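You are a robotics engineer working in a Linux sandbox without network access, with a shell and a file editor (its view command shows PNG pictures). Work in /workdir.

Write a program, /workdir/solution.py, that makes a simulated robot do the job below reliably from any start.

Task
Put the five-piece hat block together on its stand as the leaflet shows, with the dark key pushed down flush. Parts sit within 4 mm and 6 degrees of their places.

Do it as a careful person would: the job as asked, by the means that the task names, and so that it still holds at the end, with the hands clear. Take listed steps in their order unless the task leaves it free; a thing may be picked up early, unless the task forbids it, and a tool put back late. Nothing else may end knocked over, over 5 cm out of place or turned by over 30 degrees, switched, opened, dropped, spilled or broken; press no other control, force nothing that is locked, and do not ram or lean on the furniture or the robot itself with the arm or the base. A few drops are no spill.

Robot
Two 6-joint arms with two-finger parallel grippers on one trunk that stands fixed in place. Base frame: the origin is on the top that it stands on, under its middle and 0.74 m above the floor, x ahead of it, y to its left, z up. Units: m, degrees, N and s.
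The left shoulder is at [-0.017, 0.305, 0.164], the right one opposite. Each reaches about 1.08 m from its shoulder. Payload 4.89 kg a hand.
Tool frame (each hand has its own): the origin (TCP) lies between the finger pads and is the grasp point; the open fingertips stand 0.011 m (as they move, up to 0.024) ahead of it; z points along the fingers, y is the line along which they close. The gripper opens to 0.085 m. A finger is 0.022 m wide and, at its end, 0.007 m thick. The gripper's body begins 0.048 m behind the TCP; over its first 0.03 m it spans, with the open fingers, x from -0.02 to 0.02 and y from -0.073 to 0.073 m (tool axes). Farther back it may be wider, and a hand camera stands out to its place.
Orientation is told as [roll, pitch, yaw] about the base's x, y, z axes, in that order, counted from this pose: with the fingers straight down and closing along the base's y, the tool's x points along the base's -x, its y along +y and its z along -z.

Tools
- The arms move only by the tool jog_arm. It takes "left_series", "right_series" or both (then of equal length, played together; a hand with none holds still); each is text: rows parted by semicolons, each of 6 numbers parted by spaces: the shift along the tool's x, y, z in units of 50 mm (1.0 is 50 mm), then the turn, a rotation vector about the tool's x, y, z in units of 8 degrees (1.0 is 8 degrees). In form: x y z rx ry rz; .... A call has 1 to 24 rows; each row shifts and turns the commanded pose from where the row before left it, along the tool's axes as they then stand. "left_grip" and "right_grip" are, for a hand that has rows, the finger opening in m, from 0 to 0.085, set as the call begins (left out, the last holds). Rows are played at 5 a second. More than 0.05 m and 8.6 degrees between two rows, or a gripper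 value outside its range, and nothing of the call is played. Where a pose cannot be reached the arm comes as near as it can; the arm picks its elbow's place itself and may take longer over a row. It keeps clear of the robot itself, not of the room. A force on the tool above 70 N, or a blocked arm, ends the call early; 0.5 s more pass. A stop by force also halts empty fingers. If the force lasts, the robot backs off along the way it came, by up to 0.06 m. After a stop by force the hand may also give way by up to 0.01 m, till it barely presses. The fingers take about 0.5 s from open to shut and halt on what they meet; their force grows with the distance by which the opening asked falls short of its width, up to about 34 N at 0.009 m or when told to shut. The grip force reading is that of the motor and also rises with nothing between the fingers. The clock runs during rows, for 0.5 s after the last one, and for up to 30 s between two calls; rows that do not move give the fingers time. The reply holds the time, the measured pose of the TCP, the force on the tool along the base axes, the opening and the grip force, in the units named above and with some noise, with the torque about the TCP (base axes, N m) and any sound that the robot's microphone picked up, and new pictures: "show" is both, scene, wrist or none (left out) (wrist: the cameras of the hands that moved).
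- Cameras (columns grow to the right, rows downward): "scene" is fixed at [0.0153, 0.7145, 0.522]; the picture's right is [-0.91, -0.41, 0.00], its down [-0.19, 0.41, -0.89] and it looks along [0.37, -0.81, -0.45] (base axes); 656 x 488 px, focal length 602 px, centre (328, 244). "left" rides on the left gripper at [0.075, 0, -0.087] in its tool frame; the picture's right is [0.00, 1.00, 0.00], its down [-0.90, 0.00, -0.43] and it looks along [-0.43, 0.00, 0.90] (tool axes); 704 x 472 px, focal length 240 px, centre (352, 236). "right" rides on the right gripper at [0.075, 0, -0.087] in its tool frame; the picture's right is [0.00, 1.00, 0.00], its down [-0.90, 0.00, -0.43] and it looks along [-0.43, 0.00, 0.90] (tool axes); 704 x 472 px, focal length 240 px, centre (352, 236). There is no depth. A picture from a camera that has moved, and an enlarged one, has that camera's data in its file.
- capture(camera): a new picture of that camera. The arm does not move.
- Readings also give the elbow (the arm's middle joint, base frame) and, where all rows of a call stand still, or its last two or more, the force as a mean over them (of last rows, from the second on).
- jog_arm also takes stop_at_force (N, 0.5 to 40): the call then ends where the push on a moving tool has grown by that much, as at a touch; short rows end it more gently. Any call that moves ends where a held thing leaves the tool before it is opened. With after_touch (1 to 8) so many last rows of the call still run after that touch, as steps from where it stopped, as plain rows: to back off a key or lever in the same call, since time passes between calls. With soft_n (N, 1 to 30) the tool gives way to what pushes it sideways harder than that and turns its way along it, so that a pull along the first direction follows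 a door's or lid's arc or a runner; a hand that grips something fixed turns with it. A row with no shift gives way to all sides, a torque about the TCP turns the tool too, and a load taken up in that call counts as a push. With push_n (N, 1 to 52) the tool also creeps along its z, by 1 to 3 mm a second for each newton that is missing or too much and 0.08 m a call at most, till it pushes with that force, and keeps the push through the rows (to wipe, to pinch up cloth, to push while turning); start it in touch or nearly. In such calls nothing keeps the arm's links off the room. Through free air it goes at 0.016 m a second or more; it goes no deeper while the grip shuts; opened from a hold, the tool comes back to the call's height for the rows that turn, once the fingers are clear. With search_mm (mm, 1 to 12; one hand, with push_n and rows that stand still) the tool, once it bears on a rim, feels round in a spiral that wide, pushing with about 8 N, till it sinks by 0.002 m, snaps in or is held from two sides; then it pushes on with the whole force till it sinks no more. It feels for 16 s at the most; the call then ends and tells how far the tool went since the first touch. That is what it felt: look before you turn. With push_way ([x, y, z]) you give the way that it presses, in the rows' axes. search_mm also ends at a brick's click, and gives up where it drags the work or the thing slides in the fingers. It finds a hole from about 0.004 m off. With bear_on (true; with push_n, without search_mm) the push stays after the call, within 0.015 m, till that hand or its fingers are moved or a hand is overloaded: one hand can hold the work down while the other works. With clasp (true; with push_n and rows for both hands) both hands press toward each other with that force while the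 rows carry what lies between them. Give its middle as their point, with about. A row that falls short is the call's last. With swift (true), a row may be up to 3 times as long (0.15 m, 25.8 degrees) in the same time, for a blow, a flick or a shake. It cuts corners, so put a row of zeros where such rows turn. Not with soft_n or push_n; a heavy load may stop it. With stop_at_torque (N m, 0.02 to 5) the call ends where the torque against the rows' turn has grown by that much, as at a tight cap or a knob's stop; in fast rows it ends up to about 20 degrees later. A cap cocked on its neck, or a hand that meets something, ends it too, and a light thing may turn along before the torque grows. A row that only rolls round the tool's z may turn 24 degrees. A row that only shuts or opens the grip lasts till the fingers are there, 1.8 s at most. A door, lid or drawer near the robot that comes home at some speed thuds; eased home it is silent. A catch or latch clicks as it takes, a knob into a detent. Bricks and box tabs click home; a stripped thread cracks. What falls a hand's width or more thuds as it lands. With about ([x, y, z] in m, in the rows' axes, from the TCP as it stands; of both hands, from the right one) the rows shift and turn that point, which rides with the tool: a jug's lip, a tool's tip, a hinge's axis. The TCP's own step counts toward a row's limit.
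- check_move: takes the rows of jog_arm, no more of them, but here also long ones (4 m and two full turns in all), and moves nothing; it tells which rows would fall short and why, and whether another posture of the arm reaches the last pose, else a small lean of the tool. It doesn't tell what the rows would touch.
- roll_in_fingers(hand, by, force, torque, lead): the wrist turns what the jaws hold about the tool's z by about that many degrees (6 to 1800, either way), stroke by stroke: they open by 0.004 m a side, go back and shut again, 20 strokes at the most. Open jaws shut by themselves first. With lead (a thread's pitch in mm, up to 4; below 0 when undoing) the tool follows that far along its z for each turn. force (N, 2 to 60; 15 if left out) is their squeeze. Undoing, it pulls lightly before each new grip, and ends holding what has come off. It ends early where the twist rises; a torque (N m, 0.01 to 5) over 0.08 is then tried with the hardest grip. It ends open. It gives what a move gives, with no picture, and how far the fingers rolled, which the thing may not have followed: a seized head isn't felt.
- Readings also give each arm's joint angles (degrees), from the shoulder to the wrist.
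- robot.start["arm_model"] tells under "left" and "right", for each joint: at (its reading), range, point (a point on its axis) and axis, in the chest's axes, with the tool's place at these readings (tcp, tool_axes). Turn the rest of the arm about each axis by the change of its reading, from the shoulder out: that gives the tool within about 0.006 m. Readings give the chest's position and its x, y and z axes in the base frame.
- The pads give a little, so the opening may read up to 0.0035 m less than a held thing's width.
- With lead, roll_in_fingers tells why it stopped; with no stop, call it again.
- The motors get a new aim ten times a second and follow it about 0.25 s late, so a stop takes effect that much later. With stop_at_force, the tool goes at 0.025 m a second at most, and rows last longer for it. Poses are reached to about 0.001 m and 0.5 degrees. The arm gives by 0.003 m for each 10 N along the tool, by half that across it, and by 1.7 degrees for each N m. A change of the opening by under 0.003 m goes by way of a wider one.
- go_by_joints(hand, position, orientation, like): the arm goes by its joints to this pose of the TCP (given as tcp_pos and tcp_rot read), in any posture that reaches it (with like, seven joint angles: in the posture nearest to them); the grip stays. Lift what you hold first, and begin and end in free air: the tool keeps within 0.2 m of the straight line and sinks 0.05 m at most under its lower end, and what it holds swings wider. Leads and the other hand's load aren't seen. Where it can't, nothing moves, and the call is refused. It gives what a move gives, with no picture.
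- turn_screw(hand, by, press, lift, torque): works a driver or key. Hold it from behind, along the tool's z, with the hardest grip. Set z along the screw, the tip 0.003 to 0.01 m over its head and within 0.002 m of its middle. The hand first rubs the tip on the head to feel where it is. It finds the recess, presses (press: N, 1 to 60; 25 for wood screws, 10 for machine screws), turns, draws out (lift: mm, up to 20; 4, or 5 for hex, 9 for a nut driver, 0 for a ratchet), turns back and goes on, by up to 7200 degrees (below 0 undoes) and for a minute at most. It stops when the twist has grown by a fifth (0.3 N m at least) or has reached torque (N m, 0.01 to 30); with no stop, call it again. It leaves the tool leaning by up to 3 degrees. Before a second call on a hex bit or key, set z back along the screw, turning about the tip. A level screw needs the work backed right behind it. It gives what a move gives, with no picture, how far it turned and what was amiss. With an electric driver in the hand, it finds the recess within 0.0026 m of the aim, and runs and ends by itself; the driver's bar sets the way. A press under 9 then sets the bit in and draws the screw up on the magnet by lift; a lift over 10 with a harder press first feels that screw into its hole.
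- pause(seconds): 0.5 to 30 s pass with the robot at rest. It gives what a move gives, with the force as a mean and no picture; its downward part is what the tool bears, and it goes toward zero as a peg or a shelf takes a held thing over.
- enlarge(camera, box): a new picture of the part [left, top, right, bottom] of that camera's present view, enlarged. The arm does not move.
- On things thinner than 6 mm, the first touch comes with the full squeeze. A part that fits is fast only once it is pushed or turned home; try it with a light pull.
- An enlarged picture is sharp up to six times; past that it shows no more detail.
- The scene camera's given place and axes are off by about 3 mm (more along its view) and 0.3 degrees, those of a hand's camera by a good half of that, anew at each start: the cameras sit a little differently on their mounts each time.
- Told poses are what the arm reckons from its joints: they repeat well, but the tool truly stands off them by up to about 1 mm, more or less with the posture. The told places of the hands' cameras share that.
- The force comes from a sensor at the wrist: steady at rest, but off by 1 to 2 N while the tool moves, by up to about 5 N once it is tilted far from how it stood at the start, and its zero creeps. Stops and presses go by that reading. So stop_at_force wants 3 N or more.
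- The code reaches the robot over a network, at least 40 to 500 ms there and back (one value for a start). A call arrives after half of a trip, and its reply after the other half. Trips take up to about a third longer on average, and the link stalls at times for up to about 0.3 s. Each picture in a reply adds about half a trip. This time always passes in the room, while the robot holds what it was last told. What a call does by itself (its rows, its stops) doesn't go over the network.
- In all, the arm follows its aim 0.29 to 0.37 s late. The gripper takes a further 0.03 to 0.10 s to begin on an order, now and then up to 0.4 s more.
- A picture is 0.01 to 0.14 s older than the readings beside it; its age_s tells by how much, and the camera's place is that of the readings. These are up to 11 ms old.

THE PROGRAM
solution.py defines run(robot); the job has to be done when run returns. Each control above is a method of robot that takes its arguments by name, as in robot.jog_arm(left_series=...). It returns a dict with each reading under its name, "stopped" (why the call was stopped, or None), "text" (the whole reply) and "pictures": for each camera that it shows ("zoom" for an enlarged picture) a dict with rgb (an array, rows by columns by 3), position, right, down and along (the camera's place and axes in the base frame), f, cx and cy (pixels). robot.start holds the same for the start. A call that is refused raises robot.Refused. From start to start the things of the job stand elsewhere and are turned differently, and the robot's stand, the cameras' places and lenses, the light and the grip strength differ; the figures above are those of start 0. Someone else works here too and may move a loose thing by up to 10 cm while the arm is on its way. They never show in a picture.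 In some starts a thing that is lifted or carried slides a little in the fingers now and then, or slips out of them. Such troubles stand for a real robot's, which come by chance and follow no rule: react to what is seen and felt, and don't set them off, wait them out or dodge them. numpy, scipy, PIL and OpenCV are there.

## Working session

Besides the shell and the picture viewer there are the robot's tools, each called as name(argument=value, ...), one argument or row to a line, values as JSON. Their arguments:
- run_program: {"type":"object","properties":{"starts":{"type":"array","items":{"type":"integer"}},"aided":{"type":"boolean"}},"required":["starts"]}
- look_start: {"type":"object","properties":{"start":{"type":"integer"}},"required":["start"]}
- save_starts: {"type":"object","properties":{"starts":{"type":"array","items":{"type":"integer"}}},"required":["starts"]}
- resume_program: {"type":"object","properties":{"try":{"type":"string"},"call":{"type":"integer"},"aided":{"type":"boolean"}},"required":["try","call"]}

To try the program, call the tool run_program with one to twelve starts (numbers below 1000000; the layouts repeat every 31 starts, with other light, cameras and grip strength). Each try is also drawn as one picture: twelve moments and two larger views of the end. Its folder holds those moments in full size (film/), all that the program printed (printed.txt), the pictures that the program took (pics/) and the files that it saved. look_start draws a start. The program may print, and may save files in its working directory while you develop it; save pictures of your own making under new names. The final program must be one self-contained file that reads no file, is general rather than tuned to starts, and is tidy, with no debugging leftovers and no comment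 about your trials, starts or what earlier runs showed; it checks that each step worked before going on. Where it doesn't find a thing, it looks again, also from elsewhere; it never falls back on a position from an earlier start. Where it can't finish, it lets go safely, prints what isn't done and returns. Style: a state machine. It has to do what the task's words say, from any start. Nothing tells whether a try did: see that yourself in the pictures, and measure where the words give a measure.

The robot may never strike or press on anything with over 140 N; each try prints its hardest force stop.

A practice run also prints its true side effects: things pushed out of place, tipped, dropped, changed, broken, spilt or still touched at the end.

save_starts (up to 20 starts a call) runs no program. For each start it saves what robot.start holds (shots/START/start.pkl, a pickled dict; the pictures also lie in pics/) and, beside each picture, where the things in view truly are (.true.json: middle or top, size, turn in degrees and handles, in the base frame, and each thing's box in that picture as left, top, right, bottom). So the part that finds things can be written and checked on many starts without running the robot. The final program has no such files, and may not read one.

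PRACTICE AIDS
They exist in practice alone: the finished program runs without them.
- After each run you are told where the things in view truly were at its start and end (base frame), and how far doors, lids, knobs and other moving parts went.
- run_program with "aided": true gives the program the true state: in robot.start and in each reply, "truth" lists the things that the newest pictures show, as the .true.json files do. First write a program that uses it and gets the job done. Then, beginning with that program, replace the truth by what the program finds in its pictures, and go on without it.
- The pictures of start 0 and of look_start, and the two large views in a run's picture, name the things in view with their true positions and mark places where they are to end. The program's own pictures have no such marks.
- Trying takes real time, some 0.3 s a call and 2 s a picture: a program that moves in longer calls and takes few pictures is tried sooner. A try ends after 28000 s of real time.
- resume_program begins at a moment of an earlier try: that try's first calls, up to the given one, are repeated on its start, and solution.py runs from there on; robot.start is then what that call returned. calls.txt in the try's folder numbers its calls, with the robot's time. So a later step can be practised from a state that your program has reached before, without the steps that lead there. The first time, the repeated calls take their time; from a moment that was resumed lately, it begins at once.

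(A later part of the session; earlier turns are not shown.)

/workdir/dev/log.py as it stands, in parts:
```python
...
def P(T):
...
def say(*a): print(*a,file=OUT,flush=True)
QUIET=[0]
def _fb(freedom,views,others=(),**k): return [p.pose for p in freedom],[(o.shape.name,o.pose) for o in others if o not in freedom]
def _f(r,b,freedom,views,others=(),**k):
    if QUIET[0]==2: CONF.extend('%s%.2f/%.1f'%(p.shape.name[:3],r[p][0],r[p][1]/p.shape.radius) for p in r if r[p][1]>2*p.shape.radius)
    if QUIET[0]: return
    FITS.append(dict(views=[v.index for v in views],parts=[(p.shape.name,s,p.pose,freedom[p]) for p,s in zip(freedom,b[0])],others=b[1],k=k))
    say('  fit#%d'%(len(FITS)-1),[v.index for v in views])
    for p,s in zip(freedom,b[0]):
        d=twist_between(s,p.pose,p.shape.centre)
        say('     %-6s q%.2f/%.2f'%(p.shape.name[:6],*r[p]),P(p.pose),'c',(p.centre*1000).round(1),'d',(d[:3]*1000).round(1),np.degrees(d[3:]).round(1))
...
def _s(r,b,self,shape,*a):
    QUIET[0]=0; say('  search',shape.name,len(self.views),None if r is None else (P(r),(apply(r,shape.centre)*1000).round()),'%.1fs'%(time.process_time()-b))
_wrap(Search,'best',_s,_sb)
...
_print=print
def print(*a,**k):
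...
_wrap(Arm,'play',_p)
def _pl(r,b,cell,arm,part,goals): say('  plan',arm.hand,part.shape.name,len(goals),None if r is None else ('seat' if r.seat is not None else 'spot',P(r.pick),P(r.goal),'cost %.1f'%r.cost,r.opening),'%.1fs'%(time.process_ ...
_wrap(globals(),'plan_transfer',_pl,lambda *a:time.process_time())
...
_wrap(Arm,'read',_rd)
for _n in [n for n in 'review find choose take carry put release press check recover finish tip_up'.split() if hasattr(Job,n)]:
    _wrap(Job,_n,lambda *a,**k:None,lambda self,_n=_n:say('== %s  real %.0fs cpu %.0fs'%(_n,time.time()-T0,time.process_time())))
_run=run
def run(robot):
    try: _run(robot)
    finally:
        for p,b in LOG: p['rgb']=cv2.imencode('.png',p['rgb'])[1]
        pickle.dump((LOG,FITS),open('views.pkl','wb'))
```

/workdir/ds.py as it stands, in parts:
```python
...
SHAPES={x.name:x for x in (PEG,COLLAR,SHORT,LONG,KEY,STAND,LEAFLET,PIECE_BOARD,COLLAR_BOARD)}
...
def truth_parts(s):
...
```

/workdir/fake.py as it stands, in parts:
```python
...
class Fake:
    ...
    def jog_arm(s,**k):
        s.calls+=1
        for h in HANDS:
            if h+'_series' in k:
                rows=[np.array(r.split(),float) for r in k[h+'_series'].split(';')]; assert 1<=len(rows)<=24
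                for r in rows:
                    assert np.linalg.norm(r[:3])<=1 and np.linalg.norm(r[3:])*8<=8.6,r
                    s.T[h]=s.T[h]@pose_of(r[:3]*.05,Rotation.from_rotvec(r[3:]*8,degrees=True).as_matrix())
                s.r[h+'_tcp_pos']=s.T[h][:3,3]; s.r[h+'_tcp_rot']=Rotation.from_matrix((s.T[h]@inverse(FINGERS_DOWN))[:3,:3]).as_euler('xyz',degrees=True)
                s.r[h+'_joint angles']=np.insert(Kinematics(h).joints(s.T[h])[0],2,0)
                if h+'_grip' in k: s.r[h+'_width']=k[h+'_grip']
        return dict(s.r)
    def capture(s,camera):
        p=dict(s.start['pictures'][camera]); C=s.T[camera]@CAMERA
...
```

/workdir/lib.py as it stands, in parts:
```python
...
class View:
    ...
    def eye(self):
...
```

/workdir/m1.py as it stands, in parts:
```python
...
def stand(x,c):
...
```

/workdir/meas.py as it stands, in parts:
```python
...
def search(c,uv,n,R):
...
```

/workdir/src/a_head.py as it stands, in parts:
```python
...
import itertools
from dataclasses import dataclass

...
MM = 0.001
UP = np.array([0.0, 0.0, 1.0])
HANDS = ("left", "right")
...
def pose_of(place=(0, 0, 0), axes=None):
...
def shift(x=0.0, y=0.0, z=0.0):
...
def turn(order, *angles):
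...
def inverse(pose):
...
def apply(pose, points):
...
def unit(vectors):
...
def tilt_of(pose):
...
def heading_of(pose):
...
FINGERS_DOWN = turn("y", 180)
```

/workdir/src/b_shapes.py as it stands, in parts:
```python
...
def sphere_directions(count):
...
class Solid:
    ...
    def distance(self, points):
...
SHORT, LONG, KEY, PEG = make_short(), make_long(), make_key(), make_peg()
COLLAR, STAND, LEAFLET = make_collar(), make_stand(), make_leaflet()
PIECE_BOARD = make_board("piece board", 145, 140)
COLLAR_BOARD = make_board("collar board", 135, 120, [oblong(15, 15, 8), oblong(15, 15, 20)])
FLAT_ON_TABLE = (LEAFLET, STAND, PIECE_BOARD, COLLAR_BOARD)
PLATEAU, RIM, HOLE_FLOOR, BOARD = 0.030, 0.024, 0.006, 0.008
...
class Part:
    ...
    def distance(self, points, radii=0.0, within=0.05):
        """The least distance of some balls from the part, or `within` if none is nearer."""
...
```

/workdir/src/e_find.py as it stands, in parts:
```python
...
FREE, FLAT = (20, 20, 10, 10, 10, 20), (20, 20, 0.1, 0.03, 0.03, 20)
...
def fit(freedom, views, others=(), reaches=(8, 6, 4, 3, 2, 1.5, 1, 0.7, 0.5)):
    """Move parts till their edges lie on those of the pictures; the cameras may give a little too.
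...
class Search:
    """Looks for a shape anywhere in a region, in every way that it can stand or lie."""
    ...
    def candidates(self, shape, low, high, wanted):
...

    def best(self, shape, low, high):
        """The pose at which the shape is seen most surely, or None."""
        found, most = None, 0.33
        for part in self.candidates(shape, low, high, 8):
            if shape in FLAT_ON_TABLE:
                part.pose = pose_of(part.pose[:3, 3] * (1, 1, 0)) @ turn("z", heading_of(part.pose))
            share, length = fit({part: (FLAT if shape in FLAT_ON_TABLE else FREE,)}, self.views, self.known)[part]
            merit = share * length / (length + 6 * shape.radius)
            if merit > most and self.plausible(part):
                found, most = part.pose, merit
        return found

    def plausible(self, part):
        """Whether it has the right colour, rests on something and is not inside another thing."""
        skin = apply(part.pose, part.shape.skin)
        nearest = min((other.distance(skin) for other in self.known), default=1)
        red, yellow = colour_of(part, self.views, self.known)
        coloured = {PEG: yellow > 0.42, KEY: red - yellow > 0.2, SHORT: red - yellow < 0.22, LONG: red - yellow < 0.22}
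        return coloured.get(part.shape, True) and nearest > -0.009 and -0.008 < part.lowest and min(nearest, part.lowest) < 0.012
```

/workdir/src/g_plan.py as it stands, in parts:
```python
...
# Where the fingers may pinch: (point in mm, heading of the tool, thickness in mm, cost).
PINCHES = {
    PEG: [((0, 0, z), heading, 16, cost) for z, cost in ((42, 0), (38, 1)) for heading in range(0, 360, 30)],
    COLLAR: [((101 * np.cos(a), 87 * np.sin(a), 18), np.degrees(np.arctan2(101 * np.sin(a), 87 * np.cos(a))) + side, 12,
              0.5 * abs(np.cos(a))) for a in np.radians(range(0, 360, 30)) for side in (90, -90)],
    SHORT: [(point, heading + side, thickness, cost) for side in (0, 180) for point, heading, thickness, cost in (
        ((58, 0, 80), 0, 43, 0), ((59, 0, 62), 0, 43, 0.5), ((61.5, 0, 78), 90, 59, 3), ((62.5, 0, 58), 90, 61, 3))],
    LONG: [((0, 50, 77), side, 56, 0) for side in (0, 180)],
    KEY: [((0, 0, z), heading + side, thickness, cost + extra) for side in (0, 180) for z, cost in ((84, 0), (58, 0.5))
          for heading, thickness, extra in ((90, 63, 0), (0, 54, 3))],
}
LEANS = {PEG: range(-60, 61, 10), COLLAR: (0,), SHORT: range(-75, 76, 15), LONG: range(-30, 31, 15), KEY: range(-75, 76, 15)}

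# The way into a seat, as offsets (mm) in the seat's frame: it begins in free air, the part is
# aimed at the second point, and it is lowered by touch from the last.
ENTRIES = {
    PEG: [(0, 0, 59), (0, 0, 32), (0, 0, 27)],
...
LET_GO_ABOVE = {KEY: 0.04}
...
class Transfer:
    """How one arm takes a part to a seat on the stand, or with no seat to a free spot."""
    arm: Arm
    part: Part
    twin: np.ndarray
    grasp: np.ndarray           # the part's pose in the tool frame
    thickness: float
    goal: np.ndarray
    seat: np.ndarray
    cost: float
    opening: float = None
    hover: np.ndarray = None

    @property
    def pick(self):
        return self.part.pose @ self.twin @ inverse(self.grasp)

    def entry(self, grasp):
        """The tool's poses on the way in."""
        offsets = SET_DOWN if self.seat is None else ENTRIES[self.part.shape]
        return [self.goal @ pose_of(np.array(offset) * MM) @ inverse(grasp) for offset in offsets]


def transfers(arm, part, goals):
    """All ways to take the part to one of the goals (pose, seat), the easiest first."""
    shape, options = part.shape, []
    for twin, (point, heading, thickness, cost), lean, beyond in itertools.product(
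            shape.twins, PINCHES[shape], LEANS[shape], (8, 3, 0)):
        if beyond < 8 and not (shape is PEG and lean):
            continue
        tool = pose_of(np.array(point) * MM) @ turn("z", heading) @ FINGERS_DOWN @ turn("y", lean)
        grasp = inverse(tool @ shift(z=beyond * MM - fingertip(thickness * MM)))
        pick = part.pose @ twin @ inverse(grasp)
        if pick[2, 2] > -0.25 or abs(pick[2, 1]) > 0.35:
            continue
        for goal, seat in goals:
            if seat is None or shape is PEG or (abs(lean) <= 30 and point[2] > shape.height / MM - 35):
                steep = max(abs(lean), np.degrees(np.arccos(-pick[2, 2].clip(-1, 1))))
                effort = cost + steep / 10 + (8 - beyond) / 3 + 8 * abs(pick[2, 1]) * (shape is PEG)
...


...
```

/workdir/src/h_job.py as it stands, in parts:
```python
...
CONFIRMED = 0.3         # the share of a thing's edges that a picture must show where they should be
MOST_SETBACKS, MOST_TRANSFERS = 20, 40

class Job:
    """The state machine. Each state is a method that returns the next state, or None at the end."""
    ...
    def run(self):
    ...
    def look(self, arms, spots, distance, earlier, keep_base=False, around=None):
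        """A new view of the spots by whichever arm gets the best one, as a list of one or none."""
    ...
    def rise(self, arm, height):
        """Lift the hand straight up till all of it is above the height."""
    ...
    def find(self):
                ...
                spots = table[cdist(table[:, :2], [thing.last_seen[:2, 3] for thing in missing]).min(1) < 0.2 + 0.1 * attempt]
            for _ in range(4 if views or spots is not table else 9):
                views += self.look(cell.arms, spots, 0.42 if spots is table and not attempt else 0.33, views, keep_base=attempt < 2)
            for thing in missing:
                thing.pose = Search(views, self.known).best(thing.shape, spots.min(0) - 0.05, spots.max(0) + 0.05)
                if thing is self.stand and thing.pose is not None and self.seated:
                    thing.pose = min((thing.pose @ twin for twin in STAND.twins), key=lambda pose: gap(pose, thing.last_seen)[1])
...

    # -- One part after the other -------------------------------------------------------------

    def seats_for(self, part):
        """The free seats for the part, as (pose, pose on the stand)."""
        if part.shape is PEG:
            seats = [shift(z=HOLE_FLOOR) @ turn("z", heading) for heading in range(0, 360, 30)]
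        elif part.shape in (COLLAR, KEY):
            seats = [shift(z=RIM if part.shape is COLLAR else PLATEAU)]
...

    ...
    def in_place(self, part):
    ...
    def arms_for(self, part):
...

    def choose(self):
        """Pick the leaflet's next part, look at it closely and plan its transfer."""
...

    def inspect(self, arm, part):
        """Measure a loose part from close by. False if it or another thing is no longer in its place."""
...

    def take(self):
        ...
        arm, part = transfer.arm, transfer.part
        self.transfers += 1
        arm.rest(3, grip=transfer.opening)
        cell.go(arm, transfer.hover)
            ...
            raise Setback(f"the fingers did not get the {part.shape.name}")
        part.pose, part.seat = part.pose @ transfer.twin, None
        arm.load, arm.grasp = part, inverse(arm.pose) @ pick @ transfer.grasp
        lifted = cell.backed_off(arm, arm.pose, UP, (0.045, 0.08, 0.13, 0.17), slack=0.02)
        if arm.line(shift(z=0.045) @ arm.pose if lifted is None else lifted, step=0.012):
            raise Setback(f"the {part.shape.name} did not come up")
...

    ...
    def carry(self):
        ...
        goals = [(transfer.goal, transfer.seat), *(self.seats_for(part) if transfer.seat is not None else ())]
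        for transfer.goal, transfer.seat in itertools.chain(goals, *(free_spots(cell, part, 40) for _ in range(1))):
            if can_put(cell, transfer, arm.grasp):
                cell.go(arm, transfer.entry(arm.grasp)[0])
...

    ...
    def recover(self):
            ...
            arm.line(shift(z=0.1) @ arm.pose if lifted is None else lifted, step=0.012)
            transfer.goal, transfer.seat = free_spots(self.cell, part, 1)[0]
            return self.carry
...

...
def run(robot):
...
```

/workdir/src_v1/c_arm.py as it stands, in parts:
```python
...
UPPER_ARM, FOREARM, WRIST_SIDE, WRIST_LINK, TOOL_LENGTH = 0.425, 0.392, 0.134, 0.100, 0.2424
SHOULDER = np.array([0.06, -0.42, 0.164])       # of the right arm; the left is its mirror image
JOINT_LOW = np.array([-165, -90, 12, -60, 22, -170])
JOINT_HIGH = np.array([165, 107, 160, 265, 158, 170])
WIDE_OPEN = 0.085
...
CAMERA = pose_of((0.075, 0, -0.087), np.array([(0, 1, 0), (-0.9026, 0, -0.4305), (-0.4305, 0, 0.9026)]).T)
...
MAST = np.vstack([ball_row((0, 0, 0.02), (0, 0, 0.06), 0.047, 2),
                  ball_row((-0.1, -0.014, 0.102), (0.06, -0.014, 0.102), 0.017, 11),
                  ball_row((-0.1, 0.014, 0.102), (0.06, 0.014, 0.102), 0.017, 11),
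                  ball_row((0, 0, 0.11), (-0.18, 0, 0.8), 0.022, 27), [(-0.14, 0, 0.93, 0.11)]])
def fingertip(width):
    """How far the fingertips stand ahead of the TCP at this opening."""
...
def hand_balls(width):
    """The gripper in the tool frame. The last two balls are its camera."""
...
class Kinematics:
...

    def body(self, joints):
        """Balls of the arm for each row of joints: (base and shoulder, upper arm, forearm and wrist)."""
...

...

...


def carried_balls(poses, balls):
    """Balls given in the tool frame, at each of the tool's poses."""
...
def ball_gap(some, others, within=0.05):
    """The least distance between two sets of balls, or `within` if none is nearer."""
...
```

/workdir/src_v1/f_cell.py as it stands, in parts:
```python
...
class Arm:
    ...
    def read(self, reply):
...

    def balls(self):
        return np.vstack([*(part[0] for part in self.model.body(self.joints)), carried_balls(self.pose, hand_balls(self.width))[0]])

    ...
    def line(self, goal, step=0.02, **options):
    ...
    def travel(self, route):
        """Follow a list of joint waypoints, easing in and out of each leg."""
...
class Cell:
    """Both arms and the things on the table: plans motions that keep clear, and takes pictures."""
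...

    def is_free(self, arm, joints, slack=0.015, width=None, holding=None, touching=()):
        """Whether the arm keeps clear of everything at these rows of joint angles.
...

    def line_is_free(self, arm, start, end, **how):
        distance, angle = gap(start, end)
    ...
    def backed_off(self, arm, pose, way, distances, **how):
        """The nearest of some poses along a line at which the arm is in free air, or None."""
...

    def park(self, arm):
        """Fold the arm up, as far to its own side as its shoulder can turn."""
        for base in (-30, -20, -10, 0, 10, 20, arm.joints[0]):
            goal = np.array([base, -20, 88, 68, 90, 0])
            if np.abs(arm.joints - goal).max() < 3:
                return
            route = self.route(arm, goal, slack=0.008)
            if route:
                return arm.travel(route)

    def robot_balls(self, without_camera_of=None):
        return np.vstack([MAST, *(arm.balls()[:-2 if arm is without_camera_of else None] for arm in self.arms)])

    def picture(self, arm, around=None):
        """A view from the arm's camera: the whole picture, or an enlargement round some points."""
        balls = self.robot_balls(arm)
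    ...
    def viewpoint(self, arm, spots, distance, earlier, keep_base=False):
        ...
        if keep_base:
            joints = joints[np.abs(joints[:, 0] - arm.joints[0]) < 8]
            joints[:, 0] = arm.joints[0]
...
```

View /workdir/v/m.png

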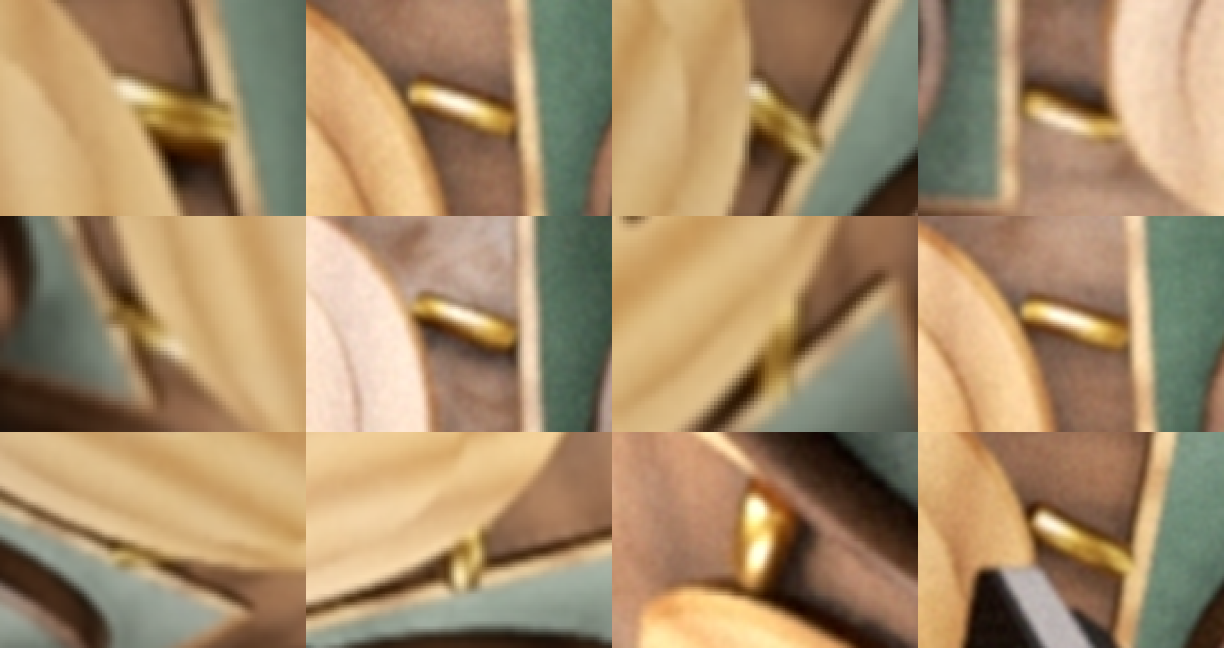

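```bash
cd /workdir && cat > ed.py <<'E'
def sub(f,a,b):
    f=f if '/' in f else '/workdir/src/'+f
    s=open(f).read(); assert s.count(a)==1,(f,s.count(a),a); open(f,'w').write(s.replace(a,b))
def between(f,a,b,new):
    """replace from the start of a up to the start of b (b None: the end)"""
    f=f if '/' in f else '/workdir/src/'+f
    s=open(f).read(); assert s.count(a)==1,(f,s.count(a),a); i=s.index(a); j=len(s) if b is None else s.index(b,i+1)
    open(f,'w').write(s[:i]+new+s[j:])
E
python3 - <<'E'
from ed import *
sub('a_head.py','from dataclasses import dataclass','from contextlib import contextmanager\nfrom dataclasses import dataclass')
between('c_arm.py','    def body(self, joints):','def carried_balls','''    def body(self, joints, bulky=False):
        """Balls of the arm for each row of joints: (base and shoulder, upper arm, forearm and wrist).

        bulky: as far out as the arm bumps into things, which is farther than it looks.
        """
        out, side, elbow, wrist, link, _, z = self.links(joints)
        shoulder = SHOULDER + 0 * side
        centre = wrist + WRIST_SIDE * side + WRIST_LINK * link
        more = 0.018 * bulky

        def row(start, end, radius, count):
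            places = np.linspace(start, end, count, axis=1) * self.mirror
            return np.concatenate([places, np.full((*places.shape[:2], 1), radius)], 2)

        root = [row(shoulder - 0.15 * UP, shoulder - 0.15 * UP, 0.077, 1),
                row(shoulder - 0.09 * UP, shoulder + 0.02 * UP, 0.063 + more, 4),
                row(shoulder + 0.04 * side, shoulder + 0.16 * side, 0.061, 7)]
        upper = [row(shoulder + 0.138 * side, elbow + 0.138 * side, 0.088 if bulky else 0.056, 12),
                 row(elbow, elbow + 0.16 * side, 0.062 + more, 4)]
        outer = [row(0.85 * elbow + 0.15 * wrist, wrist, 0.046 + more, 9),
                 row(wrist - 0.02 * side, wrist + WRIST_SIDE * side, 0.046 + more, 5),
                 row(centre - 0.13 * link, centre, 0.046 + more, 4),
                 row(centre - 0.03 * z, centre + 0.065 * z, 0.045 + more, 4)]
        return tuple(np.concatenate(rows, 1) for rows in (root, upper, outer))


''')
sub('f_cell.py','''    def balls(self):
        return np.vstack([*(part[0] for part in self.model.body(self.joints)), carried_balls(self.pose, hand_balls(self.width))[0]])''','''    def balls(self, bulky=False):
        links = [part[0] for part in self.model.body(self.joints, bulky)]
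        return np.vstack([*links, carried_balls(self.pose, hand_balls(self.width))[0]])''')
between('f_cell.py','    def is_free(self','    def line_is_free','''    def is_free(self, arm, joints, slack=0.015, width=None, holding=None, touching=(), resting_on=None):
        """Whether the arm keeps clear of everything at these rows of joint angles.

        slack: the distance kept by hand and load; holding: (part, grasp) in place of the present
        load; touching: parts that the hand may touch; resting_on: things that the load may touch,
        in which case it may touch the table too and keeps no distance from the rest.
        """
        joints = np.atleast_2d(joints)
        if not ((joints > JOINT_LOW) & (joints < JOINT_HIGH)).all():
            return False
        part, grasp = holding or (arm.load, arm.grasp)
        tools = arm.model.tool(joints)
        root, upper, outer = arm.model.body(joints)
        bulk = np.concatenate(arm.model.body(joints, bulky=True), 1)
        hand = carried_balls(tools, hand_balls(arm.width if width is None else width))
        load = carried_balls(tools @ grasp, np.pad(part.shape.skin, ((0, 0), (0, 1)))) if part else hand[:, :0]
        links, ends, skin = bulk.reshape(-1, 4), hand.reshape(-1, 4), load.reshape(-1, 4)
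        if resting_on is None:
            ends = np.vstack([ends, skin])
        if (ends[:, 2] - ends[:, 3]).min() < self.ceiling + slack or (outer[..., 2] - outer[..., 3]).min() < self.ceiling + 0.025:
            return False
        for thing in self.things:
            if thing is part or thing.pose is None:
                continue
            if thing not in touching and thing.distance(ends[:, :3], ends[:, 3], slack) < slack:
                return False
            if resting_on is not None and thing not in resting_on and thing.distance(skin[:, :3], within=0) < -0.002:
                return False
            nearest = thing.distance(links[:, :3], links[:, 3], 0.006)
            if nearest < 0.006 and nearest < self.shoulder_gap(arm, thing):
                return False
        fixed = np.vstack([MAST, self.other(arm).balls(bulky=True)])
        if ball_gap(links, fixed) < 0.004 or ball_gap(ends, fixed) < np.clip(slack, 0.008, 0.015):
            return False
        if part and (ball_gap(skin, fixed) < 0 or ball_gap(skin, bulk[:, :root.shape[1] + 3].reshape(-1, 4)) < 0):
            return False
        front = np.concatenate([hand, load], 1)
        return all(ball_gap(np.vstack([hand[k], outer[k, -8:]]), np.vstack([root[k], upper[k]])) > 0.015
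                   and ball_gap(front[k], np.vstack([upper[k, 3:], outer[k, :9]])) > 0.01 for k in range(0, len(joints), 2))

    @staticmethod
    def shoulder_gap(arm, thing):
        """How near the shoulder is to a thing now; it may always stay that near."""
        root, upper, _ = arm.model.body(arm.joints, bulky=True)
        balls = np.vstack([root[0], upper[0, :2]])
        return thing.distance(balls[:, :3], balls[:, 3], 0.01) - 0.3 * MM

''')
between('f_cell.py','    def park(self','    def robot_balls','''    def park(self, arm):
        """Fold the arm up, as far to its own side as its shoulder can turn."""
        for base in (*np.arange(-30, arm.joints[0] - 2, 5), arm.joints[0]):
            goal = np.array([base, -20, 88, 68, 90, 0])
            if np.abs(arm.joints - goal).max() < 3:
                return
            turning = np.linspace(np.r_[arm.joints[0], goal[1:]], goal, 20)
            shoulder = arm.model.body(turning, bulky=True)[1][:, 0]
            if all(thing.distance(shoulder[:, :3], shoulder[:, 3]) > min(0.012, self.shoulder_gap(arm, thing))
                   for thing in self.things if thing.pose is not None):
                route = self.route(arm, goal, slack=0.008)
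                if route:
                    return arm.travel(route)

''')
sub('f_cell.py','''            joints = joints[np.abs(joints[:, 0] - arm.joints[0]) < 8]''','''            joints = joints[(np.abs(joints[:, 0] - arm.joints[0]) < 8) & (np.abs(joints[:, 1]) < 42)]''')

# --- planning
between('g_plan.py','PINCHES = {','# The way into a seat','''PINCHES = {
    PEG: [((0, 0, z), heading, 16, cost) for z, cost in ((41, 0), (37, 1), (24, 0)) for heading in range(0, 360, 30)],
    COLLAR: [((101 * np.cos(a), 87 * np.sin(a), 18), np.degrees(np.arctan2(101 * np.sin(a), 87 * np.cos(a))) + side, 12,
              0.5 * abs(np.cos(a))) for a in np.radians(range(0, 360, 30)) for side in (90, -90)],
    SHORT: [(point, heading + side, thickness, cost) for side in (0, 180) for point, heading, thickness, cost in (
        ((58, 0, 80), 0, 43, 0), ((59, 0, 62), 0, 43, 0.5), ((61.5, 0, 78), 90, 59, 3.5), ((62.5, 0, 56), 90, 61, 3))],
    LONG: [((0, 50, 77), side, 56, 0) for side in (0, 180)],
    KEY: [((0, 0, z), heading + side, thickness, cost + extra) for side in (0, 180) for z, cost in ((84, 0), (58, 0.5))
          for heading, thickness, extra in ((90, 63, 0), (0, 54, 3))],
}
LEANS = {PEG: (*range(-70, 71, 10), -90, 90), COLLAR: (0,), LONG: range(-45, 46, 15),
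         SHORT: range(-105, 106, 15), KEY: range(-105, 106, 15)}
LIFTS = [UP] + [unit(turn("z", heading)[:3, 0] + slope * UP) for slope in (1.2, 0.4) for heading in range(0, 360, 45)]

''')
between('g_plan.py','def transfers(arm',None,'''def steepness(tools):
    """How far the fingers are from pointing straight down."""
    return np.degrees(np.arccos(-tools[..., 2, 2].clip(-1, 1)))


def transfers(arm, part, goals):
    """All ways to take the part to one of the goals (pose, seat), the easiest first."""
    shape, options = part.shape, []
    for twin, (point, heading, thickness, cost), lean, beyond in itertools.product(
            shape.twins, PINCHES[shape], LEANS[shape], (8, 3, 0)):
        if beyond < 8 and not (shape is PEG and lean):
            continue
        tool = pose_of(np.array(point) * MM) @ turn("z", heading) @ FINGERS_DOWN @ turn("y", lean)
        grasp = inverse(tool @ shift(z=beyond * MM - fingertip(thickness * MM)))
        pick = part.pose @ twin @ inverse(grasp)
        if steepness(pick) > 76 or abs(pick[2, 1]) > 0.35:
            continue
        fit_for_seat = point[2] > 30 if shape is PEG else abs(lean) <= 30 and point[2] > shape.height / MM - 35
        for goal, seat in goals:
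            steep = max(steepness(pick), steepness(goal @ inverse(grasp)))
            if steep < 76 and (seat is None or fit_for_seat):
                effort = cost + steep / 10 + (8 - beyond) / 3 + 8 * abs(pick[2, 1]) * (shape is PEG)
                options.append(Transfer(arm, part, twin, grasp, thickness * MM, goal, seat, effort))
    if not options:
        return []
    picks = arm.model.joints([option.pick for option in options])
    places = arm.model.joints([option.goal @ inverse(option.grasp) for option in options])
    margin = np.min([picks - JOINT_LOW, JOINT_HIGH - picks, places - JOINT_LOW, JOINT_HIGH - places], (0, 2))
    for option, pick, place, spare in zip(options, picks, places, margin):
        option.cost += np.abs(pick - place).max() / 100 + np.abs(pick - arm.joints).max() / 400 + max(0, 15 - spare) / 8
    return sorted((option for option, spare in zip(options, margin) if spare > 3), key=lambda option: option.cost)


def way_up(cell, arm, pose, part, grasp, width, slack):
    """The pose in free air to which the hand can draw a part that it has just gripped, or None."""
    loaded = {"width": width, "holding": (part, grasp)}
    skin = apply(pose @ grasp, part.shape.skin)
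    beneath = [thing for thing in cell.things if thing is not part and thing.pose is not None and thing.distance(skin) < 0.004]
    for way in LIFTS:
        lifted = cell.backed_off(arm, pose, way, (0.045, 0.08, 0.13, 0.17), slack=slack + 0.004, **loaded)
        if lifted is not None and cell.line_is_free(arm, pose, lifted, slack=0, resting_on=beneath if way is UP else (), **loaded):
            return lifted
    return None


def can_take(cell, option, slack):
    """Whether the hand gets to the part, round it and away with it; if so, notes how."""
    arm, part, pick = option.arm, option.part, option.pick
    near = min(slack, max(part.lowest, 0.0) / 2 + 0.0015) if part.shape is PEG else slack
    if not cell.is_free(arm, arm.model.joints(pick), slack=near, width=option.thickness, touching=[part]):
        return False
    for spare in (0.026, 0.014):
        option.opening = min(WIDE_OPEN, option.thickness + spare)
        hand = carried_balls(pick, hand_balls(option.opening))[0]
        if part.distance(hand[:, :3], hand[:, 3]) < 0.003:
            continue
        option.hover = cell.backed_off(arm, pick, -pick[:3, 2], (0.07, 0.1, 0.14, 0.18), slack=slack + 0.005, width=option.opening)
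        if option.hover is not None and cell.line_is_free(arm, option.hover, pick, slack=near, width=option.opening, touching=[part]):
            option.lifted = way_up(cell, arm, pick, part, option.grasp, option.thickness, slack)
            return option.lifted is not None and bool(cell.route(arm, arm.model.joints(option.hover)[0], width=option.opening, slack=slack))
    return False


def can_put(cell, option, grasp):
    """Whether the hand gets the part into its goal and can let go there."""
    arm, part, entry = option.arm, option.part, option.entry(grasp)
    last = option.goal @ inverse(grasp)
    if option.seat is not None:
        last = shift(z=LET_GO_ABOVE.get(part.shape, 0)) @ last
    fixed = [thing for thing in cell.things if thing.seat is not None or thing.shape in FLAT_ON_TABLE]
    how = {"slack": 0.001, "width": option.thickness + 0.012, "holding": (part, grasp)}
    return (cell.is_free(arm, arm.model.joints(entry[0]), slack=0.01, width=option.thickness, holding=(part, grasp))
            and cell.line_is_free(arm, entry[1], last, resting_on=fixed, **how)
            and cell.line_is_free(arm, entry[0], entry[1], resting_on=fixed, **how)
            and cell.line_is_free(arm, last, last @ shift(z=-0.07), resting_on=cell.things, **how))


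def plan_transfer(cell, arm, part, goals, useful=lambda option: True):
    """The easiest transfer that is free from end to end and leads on, or None."""
    options, useless = transfers(arm, part, goals), set()
    for slack in (0.008, 0.003):
        taken, failures = {}, 0
        for option in options:
            if id(option.grasp) not in taken:
                taken[id(option.grasp)] = option if can_take(cell, option, slack) else None
            first = taken[id(option.grasp)]
            if first is None or id(option.goal) in useless or not can_put(cell, option, option.grasp):
                continue
            option.opening, option.hover, option.lifted = first.opening, first.hover, first.lifted
            lifted, gate = arm.model.joints([option.lifted, option.entry(option.grasp)[0]])
            if cell.route(arm, gate, start=lifted, width=option.thickness, holding=(part, option.grasp), slack=slack):
                if useful(option):
                    return option
                useless.add(id(option.goal))
            failures += 1
            if failures == 10:
                break
    return None


def levelled(axes):
    """The nearest attitude in which one of the three axes is vertical."""
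    most = np.abs(axes[2]).argmax()
    return pose_of(axes=Rotation.align_vectors([UP], [axes[:, most] * np.sign(axes[2, most])])[0].as_matrix() @ axes)


def free_spots(cell, part, attitude, count=30):
    """Goals at which the part could rest in this attitude on a level place, with room all round."""
    others = [thing for thing in cell.things if thing is not part and thing.pose is not None]
    boards = [thing for thing in others if thing.shape in (PIECE_BOARD, COLLAR_BOARD)]
    rest = attitude @ pose_of(-part.shape.centre)
    rest = shift(z=-apply(rest, part.shape.corners)[:, 2].min()) @ rest
    spots = []
    for x, y, heading in cell.random.uniform((0.12, -0.47, 0), (0.62, 0.47, 360), (900, 3)):
        pose = shift(x, y) @ turn("z", heading) @ rest
        corners = apply(pose, part.shape.corners)
        if np.abs(corners[:, 1]).max() > 0.5 or cdist(np.abs(corners[:, :2]), [np.abs(SHOULDER[:2])]).min() < 0.225:
            continue
        foot = corners[corners[:, 2] < BOARD + 0.002]
        outside = [(np.abs(apply(inverse(board.pose), foot)[:, :2]) - board.shape.corners[:, :2].max(0)).max(1) for board in boards]
        if any(edge.max() > -0.01 and edge.min() < 0.012 for edge in outside):
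            continue
        pose = shift(z=BOARD * any(edge.max() < 0 for edge in outside)) @ pose
        skin = apply(pose, part.shape.skin)
        if all(board.shape.solids[-1].distance(apply(inverse(board.pose), skin)).min() > 0.015 for board in boards if board.shape is COLLAR_BOARD):
            room = min(thing.distance(skin, within=0.07) for thing in others if thing not in boards)
            if room > 0.02:
                spots.append((np.linalg.norm(apply(pose, part.shape.centre) - part.centre) / 10 - room, pose))
    spots.sort(key=lambda spot: spot[0] + cell.random.uniform(0, 0.04))
    return [(pose, None) for _, pose in spots[:count]]


@contextmanager
def supposing(poses):
    """For the time being, think of the parts as being at these poses, or as gone."""
    real = {part: (part.pose, part.seat) for part in poses}
    for part, pose in poses.items():
        part.pose, part.seat = pose, None
    try:
        yield
    finally:
        for part, (pose, seat) in real.items():
            part.pose, part.seat = pose, seat
''')
sub('g_plan.py','    hover: np.ndarray = None\n','    hover: np.ndarray = None\n    lifted: np.ndarray = None\n')

# --- finding
between('e_find.py','    def best(self','    def plausible','''    def best(self, shape, low, high):
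        """The pose at which the shape is seen most surely, and how surely, from 0 to 1."""
        found, most = None, 0.0
        for part in self.candidates(shape, low, high, 8):
            if shape in FLAT_ON_TABLE:
                part.pose = pose_of(part.pose[:3, 3] * (1, 1, 0)) @ turn("z", heading_of(part.pose))
            share, length = fit({part: (FLAT if shape in FLAT_ON_TABLE else FREE,)}, self.views, self.known)[part]
            merit = share * length / (length + 6 * shape.radius)
            if merit > most and self.plausible(part):
                found, most = part.pose, merit
        return found, most

''')
sub('e_find.py','PEG: yellow > 0.42','PEG: yellow > 0.36')
sub('h_job.py','''                thing.pose = Search(views, self.known).best(thing.shape, spots.min(0) - 0.05, spots.max(0) + 0.05)
''','''                pose, merit = Search(views, self.known).best(thing.shape, spots.min(0) - 0.05, spots.max(0) + 0.05)
                if thing in self.parts and 0.1 < merit < SURE:
                    pose, merit = self.follow_hint(Part(thing.shape, pose), keep_base)
                thing.pose = pose if merit > CONFIRMED + 0.03 else None
''')
sub('h_job.py','''            for _ in range(4 if views or spots is not table else 9):
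                views += self.look(cell.arms, spots, 0.42 if spots is table and not attempt else 0.33, views, keep_base=attempt < 2)
''','''            keep_base = attempt < 3 and any(thing.shape.height > 0.1 for thing in missing)
            for _ in range(4 if views or spots is not table else 9):
                views += self.look(cell.arms, spots, 0.42 if spots is table and not attempt else 0.33, views, keep_base)
''')
sub('h_job.py','''    # -- One part after the other''','''    def follow_hint(self, hint, keep_base):
        """Search again, in enlarged pictures, where a part may be."""
        views, reach = [], hint.shape.radius + 0.03
        for _ in range(3):
            views += self.look(self.cell.arms, hint.centre[None], 0.25, views, keep_base, hint.centre + reach * sphere_directions(20))
        return Search(views, self.known).best(hint.shape, hint.centre - reach, hint.centre + reach) if views else (None, 0)

    # -- One part after the other''')
sub('h_job.py','MOST_SETBACKS, MOST','SURE = 0.42\nMOST_SETBACKS, MOST')
between('h_job.py','    def choose(self):','    def inspect(','''    def plan(self, part, goals, useful=lambda option: True):
        """A transfer by the nearer arm, else by the other one."""
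        for arm in self.arms_for(part):
            self.cell.park(self.cell.other(arm))
            transfer = plan_transfer(self.cell, arm, part, goals, useful)
            if transfer:
                return transfer
        return None

    def advance(self, part, depth=2):
        """The part's next transfer: to its seat, else to a spot from which it gets there in fewer steps."""
        def leads_on(steps):
            def useful(option):
                with supposing({part: option.goal}):
                    return self.advance(part, steps) is not None
            return useful

        transfer = self.plan(part, self.seats_for(part))
        if transfer is None and depth > 0:
            transfer = self.plan(part, free_spots(self.cell, part, np.eye(4)), leads_on(0))
        if transfer is None and depth > 1 and tilt_of(part.pose) > 45:
            transfer = self.plan(part, free_spots(self.cell, part, levelled(part.pose[:3, :3])), leads_on(part.shape is not PEG))
        return transfer

    def make_room(self, part):
        """A transfer that takes away something that keeps the part from its seat, or None."""
        later = self.parts[self.parts.index(part):]
        others = [other for other in self.parts if other is not part and (other.seat is None or other in later)]
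        in_the_way = sorted(others, key=lambda other: -np.linalg.norm(other.centre - part.centre))

        def gets_on(poses):
            with supposing(dict.fromkeys(in_the_way) | poses):
                return self.advance(part) is not None

        if not gets_on({}):
            return None
        for other in list(in_the_way):
            if gets_on({other: other.pose}):
                in_the_way.remove(other)
        for other in in_the_way[::-1]:
            for attitude in (np.eye(4), levelled(other.pose[:3, :3]))[:1 + (tilt_of(other.pose) > 45)]:
                transfer = self.plan(other, free_spots(self.cell, other, attitude), lambda option: gets_on({option.part: option.goal}))
                if transfer:
                    return transfer
        return None

    def choose(self):
        """Plan the next transfer for the leaflet's next part, and look closely at what is to be taken."""
        loose = [part for part in self.parts if part.seat is None]
        if not loose or self.transfers >= MOST_TRANSFERS:
            return self.finish
        due = [part for part in loose if part.shape is loose[0].shape]
        ways = itertools.chain((self.advance(part, depth) for depth in (0, 2) for part in due), map(self.make_room, due))
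        self.transfer = next(filter(None, ways), None)
        if self.transfer is None:
            print(f"There is no way to take the {due[0].shape.name}.")
            return self.finish
        return self.prepare

    def prepare(self):
        """Measure the part from close by, and plan its transfer again."""
        arm, part, goal, seat = self.transfer.arm, self.transfer.part, self.transfer.goal, self.transfer.seat
        self.transfers += 1
        self.cell.park(self.cell.other(arm))
        if not self.inspect(arm, part):
            return self.find
        if seat is not None and self.in_place(part):
            part.seat = inverse(self.stand.pose) @ part.pose
            return self.choose
        self.transfer = plan_transfer(self.cell, arm, part, [(goal, None)] if seat is None else self.seats_for(part))
        return self.take if self.transfer else self.choose

''')
sub('h_job.py','''        self.transfers += 1
        arm.rest(3, grip=transfer.opening)''','''        arm.rest(3, grip=transfer.opening)''')
sub('h_job.py','''        lifted = cell.backed_off(arm, arm.pose, UP, (0.045, 0.08, 0.13, 0.17), slack=0.02)
        if arm.line(shift(z=0.045) @ arm.pose if lifted is None else lifted, step=0.012):''','''        if arm.line(pose_of(transfer.lifted[:3, 3], arm.pose[:3, :3]), step=0.012):''')
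sub('h_job.py','''        for transfer.goal, transfer.seat in itertools.chain(goals, *(free_spots(cell, part, 40) for _ in range(1))):
''','''        for transfer.goal, transfer.seat in goals + free_spots(cell, part, levelled(part.pose[:3, :3])):
''')
sub('h_job.py','free_spots(self.cell, part, 1)[0]','transfer.origin, None')
sub('h_job.py','''        part.pose, part.seat = part.pose @ transfer.twin, None
''','''        part.pose, part.seat = part.pose @ transfer.twin, None
        transfer.origin = part.pose
''')
sub('g_plan.py','    lifted: np.ndarray = None\n','    lifted: np.ndarray = None\n    origin: np.ndarray = None\n')
# peg twist whenever it is found
sub('h_job.py','''        if part.shape is PEG:
            part.pose = part.pose @ turn("z", np.degrees(np.arctan2(part.pose[2, 1], part.pose[2, 0])))
''','')
sub('g_plan.py','''    shape, options = part.shape, []
''','''    shape, options = part.shape, []
    if shape is PEG:    # it is round: roll its frame so that the y axis is level
        part.pose = part.pose @ turn("z", np.degrees(np.arctan2(part.pose[2, 1], part.pose[2, 0])))
''')
L='/workdir/dev/log.py'
sub(L,'def _fb(freedom,views,others=(),**k)','def _fb(freedom,views,others=(),*a,**k)')
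sub(L,'def _f(r,b,freedom,views,others=(),**k)','def _f(r,b,freedom,views,others=(),*a,**k)')
sub(L,"None if r is None else (P(r),(apply(r,shape.centre)*1000).round()),'%.1fs'","None if r[0] is None else '%s %s m%.2f'%(P(r[0]),(apply(r[0],shape.centre)*1000).round(),r[1]),'%.1fs'")
sub(L,"def _pl(r,b,cell,arm,part,goals): say(","def _pl(r,b,cell,arm,part,goals,*a): say(")
sub(L,"'review find choose","'review find prepare choose")
sub(L,"    try: _run(robot)\n","    try: _run(robot)\n    except Exception:\n        import traceback; say(traceback.format_exc()); _print('CRASH',traceback.format_exc()[-150:])\n")
E
cat > t2.py <<'E'
# runs the whole state machine offline: true poses, kinematic robot, seeing stubbed out
import sys,time,os
os.environ['OMP_NUM_THREADS']='1'; os.environ['OPENBLAS_NUM_THREADS']='1'
from ds import *
import fake,lib
FIX=json.load(open('/workdir/fix.json'))
def scene(s):
    T=truth_parts(s)
    for name,c,e in FIX.get(str(s),[]):
        m=[p for p in T if p.shape.name==name]; p=min(m,key=lambda p:np.linalg.norm(p.centre*1000-c)) if m else None
        if p is None or np.linalg.norm(p.centre*1000-c)>30: p=Part(SHAPES[name]); T.append(p)
        else: c=p.centre*1000
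        R=turn('xyz',*e); p.pose=pose_of(np.array(c)/1000-apply(R,p.shape.centre))@R
    for p in T:
        if p.shape in (SHORT,LONG,KEY,PEG) and p.lowest<0: p.pose=shift(z=-p.lowest)@p.pose
    return T
class V:
    def __init__(s,arm): s.eye=(arm.pose@CAMERA)[:3,3]
    def shows(s,p): return np.ones(len(p),bool)
def stub(m):
    m.fit=lambda freedom,*a,**k:{p:(0.8,1.0) for p in freedom}
    m.Cell.picture=lambda self,arm,around=None:V(arm)
    m.slid_pose=lambda part,*a:part.pose
stub(lib)
def trial(s,T=None):
    robot=fake.Fake(s); job=Job(robot); cell=job.cell; T=T or scene(s); robot.job=job; out=[]
    for th in cell.things:
        m=[p for p in T if p.shape is th.shape]
        if m: th.pose=m[0].pose; T.remove(m[0])
    if job.leaflet.pose is None: job.leaflet.pose=shift(0.6,0.06)
    job.parts=[p for p in job.parts if p.pose is not None]; cell.things=[p for p in cell.things if p.pose is not None]
    for arm in cell.arms: job.rise(arm,0.33)
    take=job.take
    def t():
        tr=job.transfer; out.append('%s:%s%s%.0f'%(tr.part.shape.name[:3],tr.arm.hand[0],'' if tr.seat is not None else '*' if tilt_of(tr.goal)<5 else '~',tr.cost)); return take()
    job.take=t; lib.print=lambda *a:out.append('['+' '.join(map(str,a))[:60]+']') if 'together' not in a[0] else None
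    t0=time.time(); job.run(); print(s,' '.join(out),'%.0fs %d calls'%(time.time()-t0,robot.calls),flush=True); return job
if __name__=='__main__':
    for s in map(int,sys.argv[1:]) if sys.argv[1:] else range(31): trial(s)
E
python3 - <<'E'
import re,glob,json,numpy as np
from ds import *
fix={}
for f in sorted(glob.glob('runs/0[01][09]_start*/log.txt')):
    s=re.search(r'start(\d+)',f).group(1); fix[s]=[]
    for m in re.finditer(r"search (\w[\w ]*?) \d+ \('\((\S+) (\S+) (\S+)\|(\S+) (\S+) (\S+)\)', array\(\[(.*?)\]",open(f).read()):
        fix[s].append((m.group(1),[float(x) for x in m.group(8).split(',')],[float(x) for x in m.groups()[4:7]]))
json.dump(fix,open('fix.json','w')); print(fix.keys())
E
python3 - <<'E'
from ed import *
sub('/workdir/fake.py',"                if h+'_grip' in k: s.r[h+'_width']=k[h+'_grip']","""                if h+'_grip' in k:
                    w=k[h+'_grip']; tr=s.job.transfer
                    s.r[h+'_width']=tr.thickness if w==0 and tr and tr.part.seat is None else w""")
sub('/workdir/fake.py',"        for h in HANDS:\n            if h+'_series' in k:","        s.r['stopped']=None\n        for h in HANDS:\n            if h+'_series' in k:")
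sub('/workdir/fake.py',"                s.r[h+'_tcp_pos']=s.T[h][:3,3];","""                tr=s.job.transfer
                if 'soft_n' in k and tr.arm.load:
                    deep=tr.goal[2,3]-(s.T[h]@tr.arm.grasp)[2,3]
                    if deep>0: s.T[h]=shift(z=deep)@s.T[h]; s.r['stopped']='touch'
                s.r[h+'_tcp_pos']=s.T[h][:3,3];""")
E
python3 build.py lib && (timeout 550 python3 t2.py 19 0 2 4 7 8 9 > o1.txt 2>&1 & timeout 550 python3 t2.py 12 14 15 20 22 27 > o2.txt 2>&1; wait; cut -c1-400 o1.txt o2.txt)
```

```text
dict_keys(['19', '25', '0', '12', '14', '15', '2', '20', '22', '27', '4', '7', '8', '9'])
19 peg:l1 col:l1 sho:r1 sho:r1 lon:r1 lon:r2 key:r0 10s 273 calls
0 peg:l0 col:l1 sho:r5 sho:r3 lon:r1 [There is no way to take the long piece.] [Not done, still to be put in place: long piece, key.] 9s 193 calls
2 peg:l1 col:l1 sho:r1 sho:r1 lon:r1 lon:r2 key:l*13 key:l1 11s 313 calls
4 peg:l1 col:l1 sho:l1 [There is no way to take the short piece.] [Not done, still to be put in place: short piece, long piece,] 25s 119 calls
7 peg:l0 col:l1 sho:r1 sho:r2 lon:r1 lon:r2 key:r10 10s 280 calls
8 peg:l0 col:l1 sho:r7 sho:r11 lon:r2 lon:r1 key:r1 10s 270 calls
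9 peg:l11 col:l1 sho:r0 sho:r2 lon:r2 lon:r2 key:r0 9s 271 calls
12 peg:l0 col:l1 sho:r1 sho:r1 lon:r1 [There is no way to take the long piece.] [Not done, still to be put in place: long piece, key.] 16s 187 calls
14 peg:l0 col:l1 sho:r2 sho:r12 lon:r2 lon:r2 key:r7 11s 292 calls
15 peg:l1 col:l1 sho:r4 sho:r*12 sho:r1 lon:r1 lon:r2 key:r1 13s 307 calls
20 peg:l*5 peg:l0 col:l1 sho:r1 sho:r1 lon:r2 lon:r1 key:r1 15s 303 calls
22 [There is no way to take the peg.] [Not done, still to be put in place: peg, collar, short piece] 9s 3 calls
27 peg:l1 col:l1 sho:r1 [There is no way to take the short piece.] [Not done, still to be put in place: short piece, long piece,] 14s 114 calls
```

```bash
cd /workdir && cat > why.py <<'E'
# why planning fails: counts the lines at which is_free says no
import sys,collections,linecache
from t2 import *
def explain(job,arm,part,goals,slack=0.003):
    cell=job.cell; opts=transfers(arm,part,goals); C=collections.Counter(); seen=set(); last=[None]
    def tr(frame,event,arg):
        if frame.f_code.co_name!='is_free': return None
        def loc(frame,event,arg):
            if event=='return' and not arg:
                n=frame.f_lineno; t=linecache.getline(lib.__file__,n-1).strip()[:48] if 'False' in linecache.getline(lib.__file__,n) else 'self'
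                f=frame.f_back; chain=[]
                while f.f_code.co_name not in('can_take','can_put'): chain.append(f.f_code.co_name); f=f.f_back
                th=frame.f_locals.get('thing'); last[0]=(f.f_code.co_name[4:],chain[-1] if chain else '',t,th.shape.name if th and ('thing' in t or 'nearest' in t) else '')
            return loc
        return loc
    for o in opts:
        if id(o.grasp) in seen: continue
        seen.add(id(o.grasp)); last[0]='hand/part'; sys.settrace(tr)
        ok=can_take(cell,o,slack) and any(can_put(cell,p,p.grasp) for p in opts if p.grasp is o.grasp); sys.settrace(None)
        C['OK' if ok else last[0]]+=1
    print('  ',arm.hand,part.shape.name,len(opts),'options'); [print('      ',n,k) for k,n in C.most_common(6)]
def top(job,f):
    im=np.full((500,680,3),255,np.uint8); px=lambda X:np.int32(np.c_[340-X[:,1]*560,430-X[:,0]*560])
    for th in sorted(job.known,key=lambda t:t.centre[2]):
        c={'key':(40,40,120),'peg':(0,200,220)}.get(th.shape.name,(90,160,220) if 'piece'==th.shape.name[-5:] else (200,200,200))
        h=cv2.convexHull(px(apply(th.pose,th.shape.corners))); cv2.fillConvexPoly(im,h,c) if th.shape is not COLLAR else 0; cv2.polylines(im,[h],True,(0,0,0),1)
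    for b in np.vstack([MAST[:24],*(np.vstack([a.model.body(a.joints,True)[0][0],a.model.body(a.joints,True)[1][0][:1]]) for a in job.cell.arms)]):
        cv2.circle(im,tuple(px(b[None])[0].tolist()),int(b[3]*560),(200,80,0),1)
    cv2.imwrite(f,im)
if __name__=='__main__':
  fs=[]
  for s in map(int,sys.argv[1:]):
    job=trial(s); loose=[p for p in job.parts if p.seat is None]; top(job,f'v/top{s}.png'); fs.append(f'v/top{s}.png')
    for p in [p for p in loose if p.shape is loose[0].shape]:
        for arm in job.cell.arms:
            explain(job,arm,p,job.seats_for(p)+free_spots(job.cell,p,np.eye(4))+(free_spots(job.cell,p,levelled(p.pose[:3,:3])) if tilt_of(p.pose)>45 else []))
  os.system('python3 mont.py 3 0.7 '+' '.join(fs))
E
timeout 550 python3 why.py 0 4 12 22 27 2>&1 | cut -c1-170
```

```text
0 peg:l0 col:l1 sho:r5 sho:r3 lon:r1 [There is no way to take the long piece.] [Not done, still to be put in place: long piece, key.] 10s 193 calls
   left long piece 33 options
       3 ('take', '', 'if ball_gap(links, fixed) < 0.004 or ball_gap(en', '')
   right long piece 100 options
       5 ('take', '', 'if nearest < 0.006 and nearest < self.shoulder_g', 'long piece')
4 peg:l1 col:l1 sho:l1 [There is no way to take the short piece.] [Not done, still to be put in place: short piece, long piece,] 24s 119 calls
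   left short piece 1067 options
       64 ('take', '', 'if ball_gap(links, fixed) < 0.004 or ball_gap(en', '')
       3 ('take', '', 'if nearest < 0.006 and nearest < self.shoulder_g', 'long piece')
       2 ('take', '', 'if nearest < 0.006 and nearest < self.shoulder_g', 'key')
       1 ('take', '', 'if (ends[:, 2] - ends[:, 3]).min() < self.ceilin', '')
   right short piece 1192 options
       18 ('take', 'route', 'if nearest < 0.006 and nearest < self.shoulder_g', 'short piece')
       10 ('take', '', 'if nearest < 0.006 and nearest < self.shoulder_g', 'short piece')
       8 ('take', '', 'self', '')
       4 ('take', '', 'if ball_gap(links, fixed) < 0.004 or ball_gap(en', '')
       4 hand/part
       2 ('take', '', 'if nearest < 0.006 and nearest < self.shoulder_g', 'long piece')
12 peg:l0 col:l1 sho:r1 sho:r1 lon:r1 [There is no way to take the long piece.] [Not done, still to be put in place: long piece, key.] 15s 187 calls
   left long piece 84 options
       2 ('take', 'route', 'if ball_gap(links, fixed) < 0.004 or ball_gap(en', '')
       1 ('take', 'backed_off', 'if not ((joints > JOINT_LOW) & (joints < JOINT_H', '')
       1 hand/part
   right long piece 234 options
       8 ('take', '', 'if nearest < 0.006 and nearest < self.shoulder_g', 'key')
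22 [There is no way to take the peg.] [Not done, still to be put in place: peg, collar, short piece] 8s 3 calls
   left peg 7699 options
       119 ('take', '', 'if (ends[:, 2] - ends[:, 3]).min() < self.ceilin', '')
       32 ('take', '', 'if thing not in touching and thing.distance(ends', 'stand')
       8 ('take', 'line_is_free', 'if thing not in touching and thing.distance(ends', 'stand')
       8 ('take', '', 'if thing not in touching and thing.distance(ends', 'collar board')
   right peg 3218 options
       75 ('take', '', 'if (ends[:, 2] - ends[:, 3]).min() < self.ceilin', '')
       16 ('take', '', 'if thing not in touching and thing.distance(ends', 'stand')
       12 ('take', '', 'if thing not in touching and thing.distance(ends', 'collar board')
       8 ('take', '', 'if ball_gap(links, fixed) < 0.004 or ball_gap(en', '')
27 peg:l1 col:l1 sho:r1 [There is no way to take the short piece.] [Not done, still to be put in place: short piece, long piece,] 12s 114 calls
   left short piece 810 options
       12 ('take', '', 'if ball_gap(links, fixed) < 0.004 or ball_gap(en', '')
       8 ('take', '', 'if (ends[:, 2] - ends[:, 3]).min() < self.ceilin', '')
       6 ('put', '', 'if (ends[:, 2] - ends[:, 3]).min() < self.ceilin', '')
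       1 ('put', '', 'if not ((joints > JOINT_LOW) & (joints < JOINT_H', '')
       1 ('put', '', 'if ball_gap(links, fixed) < 0.004 or ball_gap(en', '')
   right short piece 1042 options
       14 ('take', '', 'if ball_gap(links, fixed) < 0.004 or ball_gap(en', '')
       6 ('put', '', 'if (ends[:, 2] - ends[:, 3]).min() < self.ceilin', '')
       6 ('take', '', 'if (ends[:, 2] - ends[:, 3]).min() < self.ceilin', '')
       1 ('put', '', 'if not ((joints > JOINT_LOW) & (joints < JOINT_H', '')
       1 ('put', '', 'if ball_gap(links, fixed) < 0.004 or ball_gap(en', '')
```

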